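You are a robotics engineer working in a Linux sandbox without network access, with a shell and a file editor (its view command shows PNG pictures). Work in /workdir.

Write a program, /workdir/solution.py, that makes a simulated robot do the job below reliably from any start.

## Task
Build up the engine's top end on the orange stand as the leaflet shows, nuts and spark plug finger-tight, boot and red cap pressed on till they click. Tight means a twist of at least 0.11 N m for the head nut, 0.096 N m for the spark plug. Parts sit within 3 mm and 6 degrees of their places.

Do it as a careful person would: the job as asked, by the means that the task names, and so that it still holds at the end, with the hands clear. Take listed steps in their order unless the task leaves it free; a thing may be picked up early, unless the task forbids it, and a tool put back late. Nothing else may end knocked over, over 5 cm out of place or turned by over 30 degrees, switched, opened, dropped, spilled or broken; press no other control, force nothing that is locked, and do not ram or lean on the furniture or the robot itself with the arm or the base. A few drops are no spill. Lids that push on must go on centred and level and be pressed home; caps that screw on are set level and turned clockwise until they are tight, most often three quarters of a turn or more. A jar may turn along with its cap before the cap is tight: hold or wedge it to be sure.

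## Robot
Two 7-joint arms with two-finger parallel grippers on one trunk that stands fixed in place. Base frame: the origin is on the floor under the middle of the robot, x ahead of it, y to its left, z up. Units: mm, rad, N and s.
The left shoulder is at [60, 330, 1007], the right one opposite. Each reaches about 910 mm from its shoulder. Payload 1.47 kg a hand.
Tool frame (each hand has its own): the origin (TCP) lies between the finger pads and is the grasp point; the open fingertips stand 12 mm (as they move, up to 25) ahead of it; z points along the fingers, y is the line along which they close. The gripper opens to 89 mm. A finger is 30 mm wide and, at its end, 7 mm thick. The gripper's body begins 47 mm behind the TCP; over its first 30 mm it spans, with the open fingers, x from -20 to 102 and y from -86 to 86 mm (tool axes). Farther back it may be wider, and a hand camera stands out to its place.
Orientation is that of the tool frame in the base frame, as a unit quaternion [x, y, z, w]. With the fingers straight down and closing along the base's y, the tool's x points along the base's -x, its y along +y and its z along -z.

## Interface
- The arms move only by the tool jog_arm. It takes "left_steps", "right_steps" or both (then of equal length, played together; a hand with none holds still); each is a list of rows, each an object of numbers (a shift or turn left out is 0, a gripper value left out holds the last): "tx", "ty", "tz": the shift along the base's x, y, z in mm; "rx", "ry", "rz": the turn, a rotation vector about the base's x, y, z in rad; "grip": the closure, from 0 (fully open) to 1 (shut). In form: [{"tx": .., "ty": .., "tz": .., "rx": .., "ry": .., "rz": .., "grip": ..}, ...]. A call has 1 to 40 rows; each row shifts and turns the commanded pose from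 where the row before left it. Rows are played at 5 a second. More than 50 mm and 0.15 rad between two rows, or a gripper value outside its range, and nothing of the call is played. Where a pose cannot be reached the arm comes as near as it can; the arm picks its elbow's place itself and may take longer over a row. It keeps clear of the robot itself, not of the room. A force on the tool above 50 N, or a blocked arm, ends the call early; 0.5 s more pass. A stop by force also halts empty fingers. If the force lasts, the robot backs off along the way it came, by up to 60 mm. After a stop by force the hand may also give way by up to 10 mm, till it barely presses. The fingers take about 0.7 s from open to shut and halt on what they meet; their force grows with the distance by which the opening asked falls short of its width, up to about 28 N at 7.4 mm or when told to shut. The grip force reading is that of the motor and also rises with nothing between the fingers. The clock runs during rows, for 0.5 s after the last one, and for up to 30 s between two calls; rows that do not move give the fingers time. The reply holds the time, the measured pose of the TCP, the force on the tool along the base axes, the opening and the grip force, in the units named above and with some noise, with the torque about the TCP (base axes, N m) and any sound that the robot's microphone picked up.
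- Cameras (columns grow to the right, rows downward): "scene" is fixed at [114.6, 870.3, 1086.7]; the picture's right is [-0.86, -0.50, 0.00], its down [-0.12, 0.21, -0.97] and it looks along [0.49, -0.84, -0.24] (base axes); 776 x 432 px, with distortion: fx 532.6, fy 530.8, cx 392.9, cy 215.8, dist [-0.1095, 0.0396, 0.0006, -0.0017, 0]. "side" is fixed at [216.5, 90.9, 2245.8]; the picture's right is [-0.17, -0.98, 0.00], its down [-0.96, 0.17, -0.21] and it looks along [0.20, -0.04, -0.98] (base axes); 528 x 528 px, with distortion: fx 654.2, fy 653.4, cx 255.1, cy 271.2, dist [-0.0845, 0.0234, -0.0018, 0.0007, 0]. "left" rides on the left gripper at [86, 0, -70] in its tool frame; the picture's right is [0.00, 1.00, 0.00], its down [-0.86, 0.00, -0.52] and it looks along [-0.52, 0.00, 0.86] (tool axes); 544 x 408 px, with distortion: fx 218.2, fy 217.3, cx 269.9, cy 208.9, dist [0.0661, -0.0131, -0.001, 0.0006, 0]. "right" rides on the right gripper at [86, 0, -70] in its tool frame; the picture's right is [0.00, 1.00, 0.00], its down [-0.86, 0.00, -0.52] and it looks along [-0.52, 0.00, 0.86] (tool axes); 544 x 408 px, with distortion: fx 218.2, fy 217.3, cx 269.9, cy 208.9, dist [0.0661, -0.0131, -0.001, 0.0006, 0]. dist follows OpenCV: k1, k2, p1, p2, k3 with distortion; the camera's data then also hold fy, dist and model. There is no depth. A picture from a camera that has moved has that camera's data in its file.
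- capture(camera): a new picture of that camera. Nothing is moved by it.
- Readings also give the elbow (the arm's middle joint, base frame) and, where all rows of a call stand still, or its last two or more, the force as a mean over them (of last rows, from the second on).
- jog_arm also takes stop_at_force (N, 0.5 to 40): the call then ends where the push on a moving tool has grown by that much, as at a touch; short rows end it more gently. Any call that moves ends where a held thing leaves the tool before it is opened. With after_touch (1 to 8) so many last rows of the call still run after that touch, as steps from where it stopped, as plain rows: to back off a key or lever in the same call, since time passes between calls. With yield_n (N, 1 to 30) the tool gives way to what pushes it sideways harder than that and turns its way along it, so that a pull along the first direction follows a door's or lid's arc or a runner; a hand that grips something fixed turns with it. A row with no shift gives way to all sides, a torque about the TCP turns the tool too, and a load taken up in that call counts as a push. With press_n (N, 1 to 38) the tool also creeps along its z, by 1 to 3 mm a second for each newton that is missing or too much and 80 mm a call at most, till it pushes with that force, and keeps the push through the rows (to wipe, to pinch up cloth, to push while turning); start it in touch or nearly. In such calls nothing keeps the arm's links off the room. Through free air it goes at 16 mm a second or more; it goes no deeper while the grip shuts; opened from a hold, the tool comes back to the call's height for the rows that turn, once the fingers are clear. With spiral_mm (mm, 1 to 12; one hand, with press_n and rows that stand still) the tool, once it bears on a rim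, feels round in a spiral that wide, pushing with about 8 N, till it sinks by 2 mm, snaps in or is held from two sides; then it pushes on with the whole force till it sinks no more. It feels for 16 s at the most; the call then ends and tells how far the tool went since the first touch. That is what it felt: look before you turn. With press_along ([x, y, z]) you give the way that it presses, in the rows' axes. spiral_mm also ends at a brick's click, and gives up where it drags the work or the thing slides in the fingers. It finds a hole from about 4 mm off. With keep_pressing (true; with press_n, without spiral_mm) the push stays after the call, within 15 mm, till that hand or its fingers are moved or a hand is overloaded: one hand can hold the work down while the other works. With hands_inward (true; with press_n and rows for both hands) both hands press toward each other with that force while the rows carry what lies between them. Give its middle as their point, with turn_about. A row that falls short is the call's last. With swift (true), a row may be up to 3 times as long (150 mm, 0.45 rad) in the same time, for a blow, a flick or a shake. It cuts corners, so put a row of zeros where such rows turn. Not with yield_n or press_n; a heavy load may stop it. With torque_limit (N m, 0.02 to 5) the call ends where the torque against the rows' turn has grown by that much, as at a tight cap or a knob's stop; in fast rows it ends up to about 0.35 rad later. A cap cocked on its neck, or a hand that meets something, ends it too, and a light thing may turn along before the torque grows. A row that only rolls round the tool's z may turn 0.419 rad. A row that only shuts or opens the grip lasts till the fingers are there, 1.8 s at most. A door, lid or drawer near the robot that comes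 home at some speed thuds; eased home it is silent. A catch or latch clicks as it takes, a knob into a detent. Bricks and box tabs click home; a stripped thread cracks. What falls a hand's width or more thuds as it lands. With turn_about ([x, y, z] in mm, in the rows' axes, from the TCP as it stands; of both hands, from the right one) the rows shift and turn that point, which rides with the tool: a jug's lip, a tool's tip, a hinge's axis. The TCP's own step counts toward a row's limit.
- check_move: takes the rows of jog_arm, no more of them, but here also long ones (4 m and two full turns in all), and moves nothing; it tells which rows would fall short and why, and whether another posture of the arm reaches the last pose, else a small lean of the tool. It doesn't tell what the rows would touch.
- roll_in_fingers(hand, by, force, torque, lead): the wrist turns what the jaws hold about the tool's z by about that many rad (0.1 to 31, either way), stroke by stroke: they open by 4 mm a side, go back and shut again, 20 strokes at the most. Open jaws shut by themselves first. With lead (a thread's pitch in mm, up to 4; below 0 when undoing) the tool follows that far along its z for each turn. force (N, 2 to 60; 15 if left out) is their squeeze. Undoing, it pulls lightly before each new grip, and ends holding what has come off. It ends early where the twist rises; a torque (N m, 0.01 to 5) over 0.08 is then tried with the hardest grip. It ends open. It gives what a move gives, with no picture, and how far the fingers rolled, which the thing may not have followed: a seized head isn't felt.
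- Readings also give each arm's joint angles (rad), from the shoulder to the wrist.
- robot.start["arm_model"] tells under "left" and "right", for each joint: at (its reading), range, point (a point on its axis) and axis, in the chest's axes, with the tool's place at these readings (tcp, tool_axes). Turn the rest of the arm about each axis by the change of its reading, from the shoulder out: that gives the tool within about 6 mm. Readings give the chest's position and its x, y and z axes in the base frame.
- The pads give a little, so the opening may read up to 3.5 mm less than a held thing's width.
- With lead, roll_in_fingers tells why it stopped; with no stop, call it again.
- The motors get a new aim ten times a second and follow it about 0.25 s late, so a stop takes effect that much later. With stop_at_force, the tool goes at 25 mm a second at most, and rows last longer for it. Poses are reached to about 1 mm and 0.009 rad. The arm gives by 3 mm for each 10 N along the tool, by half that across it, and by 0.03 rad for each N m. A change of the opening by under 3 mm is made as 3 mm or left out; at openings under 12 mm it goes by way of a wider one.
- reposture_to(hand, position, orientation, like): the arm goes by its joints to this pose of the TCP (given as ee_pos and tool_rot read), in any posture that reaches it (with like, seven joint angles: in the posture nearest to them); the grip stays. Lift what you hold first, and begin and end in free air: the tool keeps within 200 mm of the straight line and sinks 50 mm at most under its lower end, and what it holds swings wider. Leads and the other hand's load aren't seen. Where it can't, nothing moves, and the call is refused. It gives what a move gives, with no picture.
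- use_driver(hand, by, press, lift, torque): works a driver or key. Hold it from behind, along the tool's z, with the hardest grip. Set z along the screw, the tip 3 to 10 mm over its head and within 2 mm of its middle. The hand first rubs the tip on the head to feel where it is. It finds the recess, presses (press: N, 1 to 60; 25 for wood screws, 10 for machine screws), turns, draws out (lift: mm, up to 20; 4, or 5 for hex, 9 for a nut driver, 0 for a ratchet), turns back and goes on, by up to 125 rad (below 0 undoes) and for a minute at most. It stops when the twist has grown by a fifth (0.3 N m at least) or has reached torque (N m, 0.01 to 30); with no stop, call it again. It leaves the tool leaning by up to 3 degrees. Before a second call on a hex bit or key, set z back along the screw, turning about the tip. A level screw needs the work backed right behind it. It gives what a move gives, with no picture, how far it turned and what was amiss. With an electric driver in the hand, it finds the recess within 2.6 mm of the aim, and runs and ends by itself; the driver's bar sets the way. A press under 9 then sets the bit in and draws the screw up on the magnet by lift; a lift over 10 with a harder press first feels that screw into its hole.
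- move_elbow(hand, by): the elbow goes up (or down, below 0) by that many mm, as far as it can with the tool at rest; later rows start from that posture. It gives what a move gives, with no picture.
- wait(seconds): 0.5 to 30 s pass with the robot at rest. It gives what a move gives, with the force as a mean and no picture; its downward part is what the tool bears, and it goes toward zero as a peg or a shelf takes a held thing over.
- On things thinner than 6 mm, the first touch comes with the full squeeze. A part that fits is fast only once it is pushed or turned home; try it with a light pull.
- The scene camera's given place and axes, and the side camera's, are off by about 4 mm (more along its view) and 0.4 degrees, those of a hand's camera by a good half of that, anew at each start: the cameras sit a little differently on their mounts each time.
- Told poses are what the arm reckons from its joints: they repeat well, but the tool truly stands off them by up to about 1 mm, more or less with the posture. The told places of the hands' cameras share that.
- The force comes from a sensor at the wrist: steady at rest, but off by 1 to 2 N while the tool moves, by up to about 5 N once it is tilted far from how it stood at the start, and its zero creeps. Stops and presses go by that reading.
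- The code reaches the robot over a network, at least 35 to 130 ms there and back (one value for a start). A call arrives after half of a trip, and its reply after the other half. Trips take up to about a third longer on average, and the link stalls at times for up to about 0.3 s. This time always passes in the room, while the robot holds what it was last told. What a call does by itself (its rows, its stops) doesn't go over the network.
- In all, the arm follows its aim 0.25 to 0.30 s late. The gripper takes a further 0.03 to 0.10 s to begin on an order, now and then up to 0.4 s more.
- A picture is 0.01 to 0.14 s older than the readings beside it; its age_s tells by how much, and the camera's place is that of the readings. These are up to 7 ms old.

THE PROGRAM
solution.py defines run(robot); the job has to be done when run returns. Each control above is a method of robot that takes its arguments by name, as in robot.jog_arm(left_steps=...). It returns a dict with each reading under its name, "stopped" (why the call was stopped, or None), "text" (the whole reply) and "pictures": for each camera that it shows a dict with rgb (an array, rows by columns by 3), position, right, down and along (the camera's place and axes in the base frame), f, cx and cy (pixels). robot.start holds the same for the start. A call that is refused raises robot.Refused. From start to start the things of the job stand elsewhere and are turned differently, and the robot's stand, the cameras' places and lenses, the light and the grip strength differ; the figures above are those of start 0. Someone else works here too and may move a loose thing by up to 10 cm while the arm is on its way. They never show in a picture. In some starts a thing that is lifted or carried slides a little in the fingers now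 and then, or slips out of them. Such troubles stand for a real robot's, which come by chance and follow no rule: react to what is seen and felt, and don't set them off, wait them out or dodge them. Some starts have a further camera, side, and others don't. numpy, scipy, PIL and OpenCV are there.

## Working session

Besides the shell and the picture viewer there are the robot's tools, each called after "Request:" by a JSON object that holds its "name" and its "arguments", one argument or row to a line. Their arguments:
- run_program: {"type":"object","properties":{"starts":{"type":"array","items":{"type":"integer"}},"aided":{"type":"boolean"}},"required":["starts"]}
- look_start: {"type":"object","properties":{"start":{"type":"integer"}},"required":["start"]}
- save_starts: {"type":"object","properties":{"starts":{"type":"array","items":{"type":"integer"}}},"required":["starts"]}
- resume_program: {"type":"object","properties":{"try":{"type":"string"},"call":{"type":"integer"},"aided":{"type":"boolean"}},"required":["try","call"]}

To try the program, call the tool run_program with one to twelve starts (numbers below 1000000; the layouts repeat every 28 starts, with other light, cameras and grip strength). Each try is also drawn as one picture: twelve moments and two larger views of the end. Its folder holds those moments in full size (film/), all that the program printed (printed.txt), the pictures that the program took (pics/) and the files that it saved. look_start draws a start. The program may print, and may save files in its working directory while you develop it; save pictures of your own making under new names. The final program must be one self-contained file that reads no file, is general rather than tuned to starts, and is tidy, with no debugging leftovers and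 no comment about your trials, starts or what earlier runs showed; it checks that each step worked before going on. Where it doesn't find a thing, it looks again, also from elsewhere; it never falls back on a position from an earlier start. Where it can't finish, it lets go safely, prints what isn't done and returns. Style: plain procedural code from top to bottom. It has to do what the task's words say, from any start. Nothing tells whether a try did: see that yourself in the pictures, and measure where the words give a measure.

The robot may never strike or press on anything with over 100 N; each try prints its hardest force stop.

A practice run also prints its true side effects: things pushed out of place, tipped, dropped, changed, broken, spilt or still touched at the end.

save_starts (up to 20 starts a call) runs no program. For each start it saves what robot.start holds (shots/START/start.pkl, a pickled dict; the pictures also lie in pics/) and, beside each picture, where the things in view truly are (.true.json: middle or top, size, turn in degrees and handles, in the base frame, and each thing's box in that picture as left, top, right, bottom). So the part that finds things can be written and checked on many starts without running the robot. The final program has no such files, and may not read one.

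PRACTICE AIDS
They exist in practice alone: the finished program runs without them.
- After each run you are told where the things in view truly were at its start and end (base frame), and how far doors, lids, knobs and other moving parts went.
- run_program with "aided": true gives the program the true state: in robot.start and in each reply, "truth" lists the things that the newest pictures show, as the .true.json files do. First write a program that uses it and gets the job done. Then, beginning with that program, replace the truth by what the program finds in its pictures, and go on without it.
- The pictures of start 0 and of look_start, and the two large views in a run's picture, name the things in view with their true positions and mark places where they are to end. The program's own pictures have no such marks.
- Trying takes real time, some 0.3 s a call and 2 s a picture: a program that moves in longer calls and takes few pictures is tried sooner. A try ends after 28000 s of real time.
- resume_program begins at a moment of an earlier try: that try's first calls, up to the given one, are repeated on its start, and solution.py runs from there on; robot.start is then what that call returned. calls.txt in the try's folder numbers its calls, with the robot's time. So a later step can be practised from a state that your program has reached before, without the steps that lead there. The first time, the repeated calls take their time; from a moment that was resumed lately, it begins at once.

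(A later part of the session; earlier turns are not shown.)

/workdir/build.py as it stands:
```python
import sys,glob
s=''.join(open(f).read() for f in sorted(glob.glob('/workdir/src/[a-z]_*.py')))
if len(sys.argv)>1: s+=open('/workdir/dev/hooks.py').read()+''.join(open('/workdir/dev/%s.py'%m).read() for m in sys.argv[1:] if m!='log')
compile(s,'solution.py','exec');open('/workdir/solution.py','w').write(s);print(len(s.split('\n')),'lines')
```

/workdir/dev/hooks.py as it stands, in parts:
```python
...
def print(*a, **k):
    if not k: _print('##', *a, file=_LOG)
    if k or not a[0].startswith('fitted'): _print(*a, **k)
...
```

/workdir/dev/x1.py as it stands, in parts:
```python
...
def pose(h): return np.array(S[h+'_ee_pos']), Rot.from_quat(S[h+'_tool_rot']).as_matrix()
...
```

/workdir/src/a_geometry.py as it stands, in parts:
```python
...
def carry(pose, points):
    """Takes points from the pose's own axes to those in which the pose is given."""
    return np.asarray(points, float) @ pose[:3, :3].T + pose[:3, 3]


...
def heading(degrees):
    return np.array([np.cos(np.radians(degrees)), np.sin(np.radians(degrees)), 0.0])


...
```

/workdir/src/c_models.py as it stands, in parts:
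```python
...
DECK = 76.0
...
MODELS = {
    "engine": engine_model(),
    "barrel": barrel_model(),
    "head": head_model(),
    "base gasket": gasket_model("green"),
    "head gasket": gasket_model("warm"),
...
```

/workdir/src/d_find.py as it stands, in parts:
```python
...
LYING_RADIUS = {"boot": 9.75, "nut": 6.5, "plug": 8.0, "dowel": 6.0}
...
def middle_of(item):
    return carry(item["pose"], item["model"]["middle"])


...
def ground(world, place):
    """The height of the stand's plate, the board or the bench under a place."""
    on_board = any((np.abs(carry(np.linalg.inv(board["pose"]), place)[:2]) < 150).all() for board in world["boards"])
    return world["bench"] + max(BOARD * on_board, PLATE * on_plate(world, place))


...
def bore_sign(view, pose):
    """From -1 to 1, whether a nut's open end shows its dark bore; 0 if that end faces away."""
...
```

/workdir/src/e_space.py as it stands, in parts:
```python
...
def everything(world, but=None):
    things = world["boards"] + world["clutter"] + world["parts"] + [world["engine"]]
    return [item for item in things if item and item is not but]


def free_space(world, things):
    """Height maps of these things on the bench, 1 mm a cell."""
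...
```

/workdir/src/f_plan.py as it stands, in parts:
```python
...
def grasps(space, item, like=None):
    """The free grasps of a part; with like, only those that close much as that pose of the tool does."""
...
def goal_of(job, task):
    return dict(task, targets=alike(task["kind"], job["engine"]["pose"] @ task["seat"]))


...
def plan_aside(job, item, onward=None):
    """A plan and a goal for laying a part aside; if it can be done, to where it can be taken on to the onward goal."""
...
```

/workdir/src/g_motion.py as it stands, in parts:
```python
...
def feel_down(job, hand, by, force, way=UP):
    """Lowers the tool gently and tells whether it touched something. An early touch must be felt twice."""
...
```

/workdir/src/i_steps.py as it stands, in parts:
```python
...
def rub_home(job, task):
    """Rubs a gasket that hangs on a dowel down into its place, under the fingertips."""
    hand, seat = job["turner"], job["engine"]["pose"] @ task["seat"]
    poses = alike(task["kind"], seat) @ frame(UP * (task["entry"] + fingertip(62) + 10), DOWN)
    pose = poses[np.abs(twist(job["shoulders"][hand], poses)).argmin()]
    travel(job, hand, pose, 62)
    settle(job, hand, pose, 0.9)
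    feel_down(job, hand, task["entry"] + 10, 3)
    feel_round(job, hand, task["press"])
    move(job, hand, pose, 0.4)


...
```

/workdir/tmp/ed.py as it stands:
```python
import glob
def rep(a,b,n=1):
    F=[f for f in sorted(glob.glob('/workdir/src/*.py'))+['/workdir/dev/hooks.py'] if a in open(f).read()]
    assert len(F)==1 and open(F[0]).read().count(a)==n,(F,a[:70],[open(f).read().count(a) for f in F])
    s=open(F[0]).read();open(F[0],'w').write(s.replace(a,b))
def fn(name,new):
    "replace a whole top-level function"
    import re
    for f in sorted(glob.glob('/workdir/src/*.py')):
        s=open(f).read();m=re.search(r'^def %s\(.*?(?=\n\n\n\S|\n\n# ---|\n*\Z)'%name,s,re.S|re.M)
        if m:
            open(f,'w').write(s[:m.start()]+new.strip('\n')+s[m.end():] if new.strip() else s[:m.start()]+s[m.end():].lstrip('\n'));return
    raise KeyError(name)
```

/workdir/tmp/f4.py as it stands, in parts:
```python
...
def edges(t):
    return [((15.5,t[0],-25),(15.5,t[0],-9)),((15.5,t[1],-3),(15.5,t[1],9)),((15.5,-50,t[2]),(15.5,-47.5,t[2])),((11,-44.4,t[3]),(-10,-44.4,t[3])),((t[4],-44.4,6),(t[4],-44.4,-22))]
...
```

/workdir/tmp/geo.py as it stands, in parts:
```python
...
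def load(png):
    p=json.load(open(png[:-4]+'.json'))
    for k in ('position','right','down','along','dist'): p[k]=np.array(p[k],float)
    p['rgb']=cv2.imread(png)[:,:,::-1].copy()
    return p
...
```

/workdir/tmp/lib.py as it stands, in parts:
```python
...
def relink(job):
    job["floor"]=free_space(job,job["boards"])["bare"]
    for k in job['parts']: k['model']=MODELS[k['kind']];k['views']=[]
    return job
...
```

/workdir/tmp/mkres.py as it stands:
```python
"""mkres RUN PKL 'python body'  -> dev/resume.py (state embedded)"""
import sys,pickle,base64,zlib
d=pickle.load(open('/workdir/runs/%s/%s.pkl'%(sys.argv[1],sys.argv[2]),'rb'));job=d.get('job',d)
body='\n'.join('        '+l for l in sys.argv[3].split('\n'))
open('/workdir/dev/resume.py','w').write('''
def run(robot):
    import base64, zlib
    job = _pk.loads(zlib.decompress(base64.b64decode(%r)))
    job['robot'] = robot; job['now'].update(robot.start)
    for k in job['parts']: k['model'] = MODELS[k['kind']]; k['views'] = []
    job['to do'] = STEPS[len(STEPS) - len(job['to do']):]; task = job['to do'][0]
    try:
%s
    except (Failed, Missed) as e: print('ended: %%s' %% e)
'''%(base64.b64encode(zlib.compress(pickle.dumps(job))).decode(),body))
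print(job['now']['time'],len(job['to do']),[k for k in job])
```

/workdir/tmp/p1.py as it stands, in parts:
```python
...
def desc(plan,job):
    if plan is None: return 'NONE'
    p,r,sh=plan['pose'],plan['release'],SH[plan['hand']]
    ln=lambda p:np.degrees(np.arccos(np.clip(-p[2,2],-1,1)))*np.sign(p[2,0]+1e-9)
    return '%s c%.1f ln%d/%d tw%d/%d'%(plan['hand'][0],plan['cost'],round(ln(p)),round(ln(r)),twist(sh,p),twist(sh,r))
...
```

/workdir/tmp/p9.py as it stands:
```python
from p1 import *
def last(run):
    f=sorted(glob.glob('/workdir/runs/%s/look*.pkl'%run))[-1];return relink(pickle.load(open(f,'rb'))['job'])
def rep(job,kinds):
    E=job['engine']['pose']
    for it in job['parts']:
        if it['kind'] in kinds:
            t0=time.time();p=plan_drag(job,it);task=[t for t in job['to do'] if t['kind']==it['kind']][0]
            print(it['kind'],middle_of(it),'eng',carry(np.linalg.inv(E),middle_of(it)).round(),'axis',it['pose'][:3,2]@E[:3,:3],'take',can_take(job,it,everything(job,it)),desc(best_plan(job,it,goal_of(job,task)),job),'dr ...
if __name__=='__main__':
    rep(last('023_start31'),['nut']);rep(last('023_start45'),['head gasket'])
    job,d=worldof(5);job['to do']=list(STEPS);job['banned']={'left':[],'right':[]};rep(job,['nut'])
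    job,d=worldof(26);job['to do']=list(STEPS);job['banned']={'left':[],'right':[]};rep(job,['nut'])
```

```bash
cd /workdir/tmp; python - <<'EOF'
from ed import *
rep('''    feel_down(job, hand, task["entry"] + 10, 3)''','''    feel_down(job, hand, task["entry"] + 10, 4)''')
EOF
cat > p10.py <<'EOF'
from p9 import *
for run,lk in (('024_start61',84),('024_start61',88)):
    job=relink(pickle.load(open('/workdir/runs/%s/look%03d.pkl'%(run,lk+1),'rb'))['job'])
    for it in job['parts']:
        if it['kind']=='nut':
            it['rough']=True;t0=time.time();task=job['to do'][0]
            p,g=plan_aside(job,it,goal_of(job,task));print(middle_of(it),it['pose'][:3,2],desc(p,job),p and p['width'],'%.1fs'%(time.time()-t0))
            print('eng',carry(np.linalg.inv(job['engine']['pose']),middle_of(it)),[carry(np.linalg.inv(b['pose']),middle_of(it)) for b in job['boards']], len(grasps(free_space(job,everything(job,it)),it)))
EOF
OMP_NUM_THREADS=1 python p10.py; cat m1.py; cat p1.py | head -30
```

```text
[760.78 -26.2  751.1 ] [ 0.04 -0.84  0.53] r c9.2 ln38/70 tw66/86 16.0 1.3s
eng [-128.39  -89.59   10.84] [array([  21.09, -368.16,   10.12]), array([ 20.89, 156.84,  11.11])] 59
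[757.99 -17.11 745.37] [-0.59 -0.79  0.15] r c7.6 ln23/31 tw50/-87 22.0 1.1s
eng [-119.11  -87.55    5.12] [array([  18.3 , -359.07,    4.4 ]), array([ 18.11, 165.92,   5.39])] 86
from p9 import *
def hm(job,c,r=170,z=2):
    sp=free_space(job,everything(job));i,j=(np.array(c[:2])-sp['low']).astype(int);H=np.pad(sp['bare'],r,mode='edge')[i:i+2*r,j:j+2*r][::-1,::-1]
    return cv2.resize(cv2.applyColorMap((np.clip((H-job['bench'])/30,0,1)*255).astype(np.uint8),cv2.COLORMAP_VIRIDIS),None,fx=z,fy=z,interpolation=0)
if __name__=='__main__':
    a=last('023_start45');b,d=worldof(5)
    sheet([hm(a,(618,-135),220,1.2),hm(b,(690,-110),220,1.2)],2)
    print([(t['name'],t['centre'],t['yaw'],t['tilt']) for t in TR.things(5) if 'nut' in t['name']])
from lib import *
SH={'left':np.array([60,330,1007.]),'right':np.array([60,-330,1007.])}
def desc(plan,job):
    if plan is None: return 'NONE'
    p,r,sh=plan['pose'],plan['release'],SH[plan['hand']]
    ln=lambda p:np.degrees(np.arccos(np.clip(-p[2,2],-1,1)))*np.sign(p[2,0]+1e-9)
    return '%s c%.1f ln%d/%d tw%d/%d'%(plan['hand'][0],plan['cost'],round(ln(p)),round(ln(r)),twist(sh,p),twist(sh,r))
def world(s):
    W,known=pickle.load(open(f'/workdir/tmp/w{s}.pkl','rb'))
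    for k in known[1:]: k['model']=MODELS[k['kind']]
    return dict(W,parts=known[1:],shoulders=SH,banned={'left':[],'right':[]},load=None,now={h+k:v for h in HANDS for k,v in (('_ee_pos',[500,0,950]),('_tool_rot',[1,0,0,0]),('_opening',89))})
def sim(s,job):
    t0=time.time();h,shift=best_slide(job);job['engine']=dict(job['engine'],pose=shifted(job['engine']['pose'],shift));out=[f'{s} slide {h} {shift} {time.time()-t0:.1f}s']
    for task in STEPS:
        t0=time.time();plans=[best_plan(job,it,goal_of(job,task)) for it in job['parts'] if it['kind']==task['kind']];ok=[p for p in plans if p]
        plan=min(ok,key=lambda p:p['cost'],default=None)
        d=''
        if plan:
            d=' d%.0f'%max(0,-headroom(free_space(job,everything(job,plan['item'])),plan['release'][None],min(plan['width']+6,89),plan['width'])[0][0])
            job['parts']=[i for i in job['parts'] if i is not plan['item']]
        out.append('%s %s%s %d/%d'%(task['kind'],desc(plan,job),d,len(ok),len(plans))+(' %.0fs'%(time.time()-t0) if time.time()-t0>4 else ''))
        job['engine']=dict(job['engine'],model=with_part(job['engine']['model'],task['kind'],task['tight']))
    print(' | '.join(out),flush=True)
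if __name__=='__main__':
    for s in map(int,sys.argv[1:]): sim(s,world(s))
```

```bash
cd /workdir/tmp; python mkres.py 024_start61 step16 'do_step(job, task)'; awk '$2>622 && $2<630' ../runs/024_start61/calls.txt; cd ..; python build.py fast resume
```

```text
626.3 3 ['now', 'load', 'clicked', 'cameras', 'to do', 'shoulders', 'banned', 'mistakes', 'offsets', 'bench', 'low', 'high', 'engine', 'boards', 'clutter', 'parts', 'centre', 'floor', 'turner']
421 622.1 s jog_arm
422 624.0 s jog_arm
423 626.3 s jog_arm
424 627.3 s check_move
2250 lines
```

Request:
{"name": "resume_program", "arguments": {
  "try": "024_start61",
  "call": 423,
  "aided": true
}}

```text
start 61: the program ran to its end; ended at 698 s after 43 calls; force stops 0; side effects: none; picture: runs/026_start61/film.png
truly, at the start (base frame, mm): crankcase middle [700.0, 93.0, 823.0], turned 94.0 degrees; base gasket middle [815.0, 417.0, 758.0], turned -90.0 degrees; cylinder barrel middle [690.0, 507.0, 777.0], turned 164.0 degrees; hollow dowel middle [775.0, 341.0, 757.0], turned -163.0 degrees; hollow dowel middle [608.0, 351.0, 757.0], turned 180.0 degrees; hollow dowel middle [629.0, 208.0, 757.0], turned 122.0 degrees; hollow dowel middle [728.0, 418.0, 757.0], turned -139.0 degrees; head gasket middle [784.0, -337.0, 750.0], turned 70.0 degrees; cylinder head middle [812.0, -112.0, 762.0], turned -90.0 degrees; copper washer middle [705.0, -82.0, 758.0], turned -90.0 degrees; copper washer middle [705.0, -142.0, 758.0], turned -90.0 degrees; copper washer middle [705.0, -202.0, 758.0], turned -90.0 degrees; copper washer middle [705.0, -262.0, 758.0], turned -90.0 degrees; head nut middle [761.0, -25.0, 753.0], turned 3.0 degrees; head nut middle [581.0, -215.0, 746.0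], turned -178.0 degrees; head nut middle [665.0, -317.0, 755.0], turned -131.0 degrees
truly, at the end (base frame, mm): crankcase middle [677.0, 96.0, 823.0], turned 95.0 degrees; base gasket middle [661.0, 95.0, 817.0], turned -84.0 degrees; cylinder barrel middle [660.0, 101.0, 847.0], turned 95.0 degrees; hollow dowel middle [691.0, 130.0, 877.0], turned 85.0 degrees; hollow dowel middle [691.0, 130.0, 816.0], turned -140.0 degrees; hollow dowel middle [632.0, 60.0, 816.0], turned 109.0 degrees; hollow dowel middle [632.0, 60.0, 877.0], turned -179.0 degrees; head gasket middle [661.0, 95.0, 878.0], turned -175.0 degrees; cylinder head middle [661.0, 95.0, 892.0], turned -85.0 degrees; copper washer middle [691.0, 129.0, 894.0], turned -156.0 degrees; copper washer middle [627.0, 124.0, 894.0], turned -43.0 degrees; copper washer middle [633.0, 60.0, 894.0], turned -9.0 degrees; copper washer middle [697.0, 66.0, 894.0], turned 16.0 degrees; head nut middle [696.0, 66.0, 916.0], turned 155.0 degrees; head nut middle [627.0, 124.0, 916.0], turned -175.0 degrees; head nut middle [632.0, 60.0, 916.0], turned 124.0 degrees
the nut can't be taken as it lies; trying again
```

```bash
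cd /workdir; grep -v "plan nut None" runs/026_start61/log.txt | cut -c1-170
```

```text
 STEP 16 nut t 626.3 real 957
  MAKE_ROOM
   SET_ASIDE
   .631 r j13 [698.6 -33.3 902.5] ln31 tw-13 F [0.7, -0.1, 0.5] Mz 0.03 op 88.7 J [0.1 0.4 0.2] 
    look 1 ['look_again']
   again nut 0.89 [760.  -24.6 755.8] az97.2 tilt90.0 d [-0.8  1.4  4.7] T[761. -25. 753.] y4 t59
  MAKE_ROOM
   SET_ASIDE
    plan nut right c3.6 [762.6 -24.3 778.5] op42 w28
    plan nut right c1.2 [ 620.  -298.8  775.7] op29 w15
    .634 r j9 [763.3 -23.6 839.6] ln15 tw-16 F [0.6, -0.2, 0.0] Mz 0.02 op 41.2 J [0.2 1.  0.2] 
     look 2 ['look_again']
    again nut 0.66 [761.7 -25.  755.8] az-94.5 tilt90.0 d [ 1.7 -0.4 -0. ] T[761. -25. 753.] y4 t59
    plan nut right c4.2 [756.6 -13.9 777.8] op29 w15
    .638 r j14 [755.8 -14.  836.1] ln15 tw61 F [0.8, 0.2, -0.4] Mz 0.0 op 29.1 J [-0.1  1.  -1. ] 
     look 3 ['look_again']
    again nut 0.88 [761.  -25.9 753.3] az-87.6 tilt73.3 d [-0.7 -0.8 -2.5] T[761. -25. 753.] y4 t59
    plan nut right c7.2 [754.9 -12.8 771. ] op29 w15
    .645 r j26 [755.8 -12.1 831.7] ln14 tw-108 F [0.5, 0.2, -0.2] Mz 0.01 op 29.1 J [0.5 1.  1.7] 
     look 4 ['look_again']
    again nut 0.93 [760.8 -25.9 752.6] az-85.4 tilt59.8 d [-0.2 -0.1 -0.7] T[761. -25. 753.] y4 t59
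## the nut can't be taken as it lies; trying again
  MAKE_ROOM
   SET_ASIDE
  MAKE_ROOM
   SET_ASIDE
    plan nut right c8.4 [760.8 -32.1 776.6] op31 w17
    plan nut right c1.0 [ 670.  -117.2  775.4] op29 w15
    .653 r j26 [760.9 -32.1 836.6] ln38 tw67 F [0.8, 0.4, 0.2] Mz 0.08 op 31.9 J [ 0.4  1.1 -1.5] 
     look 5 ['look_again']
    again nut 0.89 [760.7 -25.8 752.6] az-86.4 tilt59.4 d [-0.1  0.1 -0.1] T[761. -25. 753.] y4 t59
    plan nut right c7.9 [760.7 -32.  776.5] op30 w16
    .654 r j1 [760.4 -31.  836.6] ln38 tw67 F [0.6, 0.3, 0.4] Mz 0.06 op 31.9 J [ 0.4  1.1 -1.5] 
    .657 r j10 [760.3 -31.6 799.9] ln38 tw67 F [0.4, 0.2, 0.0] Mz 0.05 op 31.9 J [ 0.4  1.1 -1.5] 
     look 6 ['look_again']
    again nut 0.88 [761.2 -25.5 752.3] az-86.9 tilt59.6 d [ 0.5  0.3 -0.2] T[761. -25. 753.] y4 t59
    plan nut right c8.9 [761.2 -31.6 776.2] op30 w16
    .658 r j1 [761.3 -31.6 798. ] ln37 tw67 F [0.7, 0.2, 0.4] Mz 0.08 op 31.9 J [ 0.4  1.1 -1.5] 
    .660 r j6 [761.4 -32.3 777.9] ln38 tw67 F [0.7, 0.2, 0.2] Mz 0.06 op 31.9 J [ 0.4  1.1 -1.5] 
    .661 r j1 [761.  -31.6 777.2] ln37 tw67 F [0.7, 0.8, 1.8] Mz 0.04 op 15.2 J [ 0.4  1.1 -1.5] 
    .663 r j4 [760.7 -31.6 821.8] ln37 tw67 F [0.9, 0.3, -0.6] Mz 0.08 op 15.2 J [ 0.3  1.1 -1.5] 
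    LAY_DOWN
     .666 r j8 [ 670.2 -131.7  800.8] ln68 tw68 F [0.1, 0.4, 0.1] Mz 0.02 op 15.2 J [ 0.9  1.  -2.2] 
     .666 r j1 [ 669.3 -132.3  793.7] ln68 tw68 F [0.6, 0.4, 0.0] Mz 0.09 op 15.2 J [ 0.9  1.  -2.2] 
     .668 r j6 [ 669.4 -131.9  773.6] ln68 tw68 F [0.2, 0.3, 1.6] Mz 0.08 op 15.2 J [ 0.9  0.9 -2.2] 
     .670 r j6 [ 669.  -132.1  811.7] ln68 tw68 F [0.8, 0.4, 0.0] Mz 0.12 op 23.2 J [ 0.9  1.  -2.2] 
  plan nut right c1.4 [ 670.  -117.2  775.4] op29 w15
  .677 r j28 [ 669.9 -118.1  836. ] ln0 tw-109 F [0.8, 0.1, 0.0] Mz 0.0 op 29.1 J [0.3 1.1 1.7] 
   look 7 ['look_again']
  again nut 0.89 [ 669.9 -114.6  755.8] az-90.8 tilt90.0 d [-0.1 -1.6  0. ] T[ 670. -114.  755.] y-1 t90
  plan nut right c1.0 [ 669.8 -118.8  775.4] op29 w15
  .678 r j1 [ 669.9 -118.2  836. ] ln0 tw-110 F [0.7, 0.4, 0.0] Mz 0.0 op 29.1 J [0.3 1.1 1.7] 
  .681 r j10 [ 669.6 -118.3  798.7] ln0 tw-110 F [0.6, 0.4, 0.1] Mz 0.01 op 29.1 J [0.3 1.  1.7] 
   look 8 ['look_again']
  again nut 0.90 [ 669.9 -115.1  755.8] az-90.8 tilt90.0 d [ 0.1 -0.5 -0. ] T[ 670. -114.  755.] y-1 t90
  plan nut right c1.0 [ 669.9 -119.3  775.4] op29 w15
  .682 r j1 [ 669.3 -119.7  797.5] ln0 tw-110 F [0.8, 0.0, 0.1] Mz 0.0 op 29.1 J [0.3 1.  1.7] 
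  .684 r j6 [ 669.8 -120.1  775. ] ln0 tw-110 F [0.6, -0.1, 0.1] Mz 0.01 op 29.1 J [0.3 0.9 1.7] 
  .685 r j1 [ 669.5 -119.7  775.1] ln0 tw-110 F [0.9, 0.0, 0.3] Mz 0.0 op 14.9 J [0.3 0.9 1.7] 
  .686 r j4 [ 669.3 -119.8  821.5] ln0 tw-110 F [1.0, 0.2, -0.6] Mz 0.0 op 14.9 J [0.3 1.  1.7] 
  .693 r j27 [688.   48.6 934.2] ln90 tw33 F [0.6, 0.4, -0.2] Mz 0.1 op 14.9 J [ 1.9  0.7 -2.8] 
  look 9 ['line_up']
  load 0.61/0.60/0.38 d [-0.  0. -0.] a0.1 [696.3  66.  929.1] T[696.  66. 929.] y154 t0
  engine 0.67 0.12 [661.6  93.5 740.3] az94.9 tilt0.0 raw [661.6  93.3 739.9] az94.9 tilt0.0
  .694 r j1 [688.   46.7 931.9] ln90 tw34 F [0.4, 0.2, 0.4] Mz 0.07 op 14.9 J [ 1.9  0.7 -2.8] 
  lower to 921.6 drop 0.0
   .695 r j4 [688.2  47.7 921.1] ln90 tw34 F [1.1, 0.1, 1.0] Mz 0.15 op 14.9 J [ 1.9  0.7 -2.8] stopped in row 4 (right hand): FORCE
  lowered True
  .698 r j7 [687.8  46.2 966.1] ln90 tw34 F [0.4, 0.4, 0.0] Mz 0.05 op 22.0 J [ 1.9  0.6 -2.7] 
```

```bash
cd /workdir/tmp; cat > e19.py <<'EOF'
from ed import *
fn('odds','''
def odds(world, kind, pose, views):
    """What speaks for or against a pose of a loose part, apart from its edges."""
    middle = carry(pose, MODELS[kind]["middle"])
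    heights = [middle[2] - ground(world, middle + 2 * heading(way)) for way in range(0, 360, 90)]
    if max(heights) < 0.3:
        return -1.0
    if kind in ("nut", "plug", "boot") and abs(pose[2, 2]) > 0.8:
        return -0.15 * (max(heights) < DECK)
    floating = kind in LYING_RADIUS and abs(pose[2, 2]) < 0.02 and min(heights) > LYING_RADIUS[kind] + 4
    return (0.15 * np.mean([bore_sign(view, pose) for view in views]) if kind == "nut" else 0.0) - 0.1 * floating
''')
EOF
python e19.py; cd ..; python build.py log
```

```text
2236 lines
```

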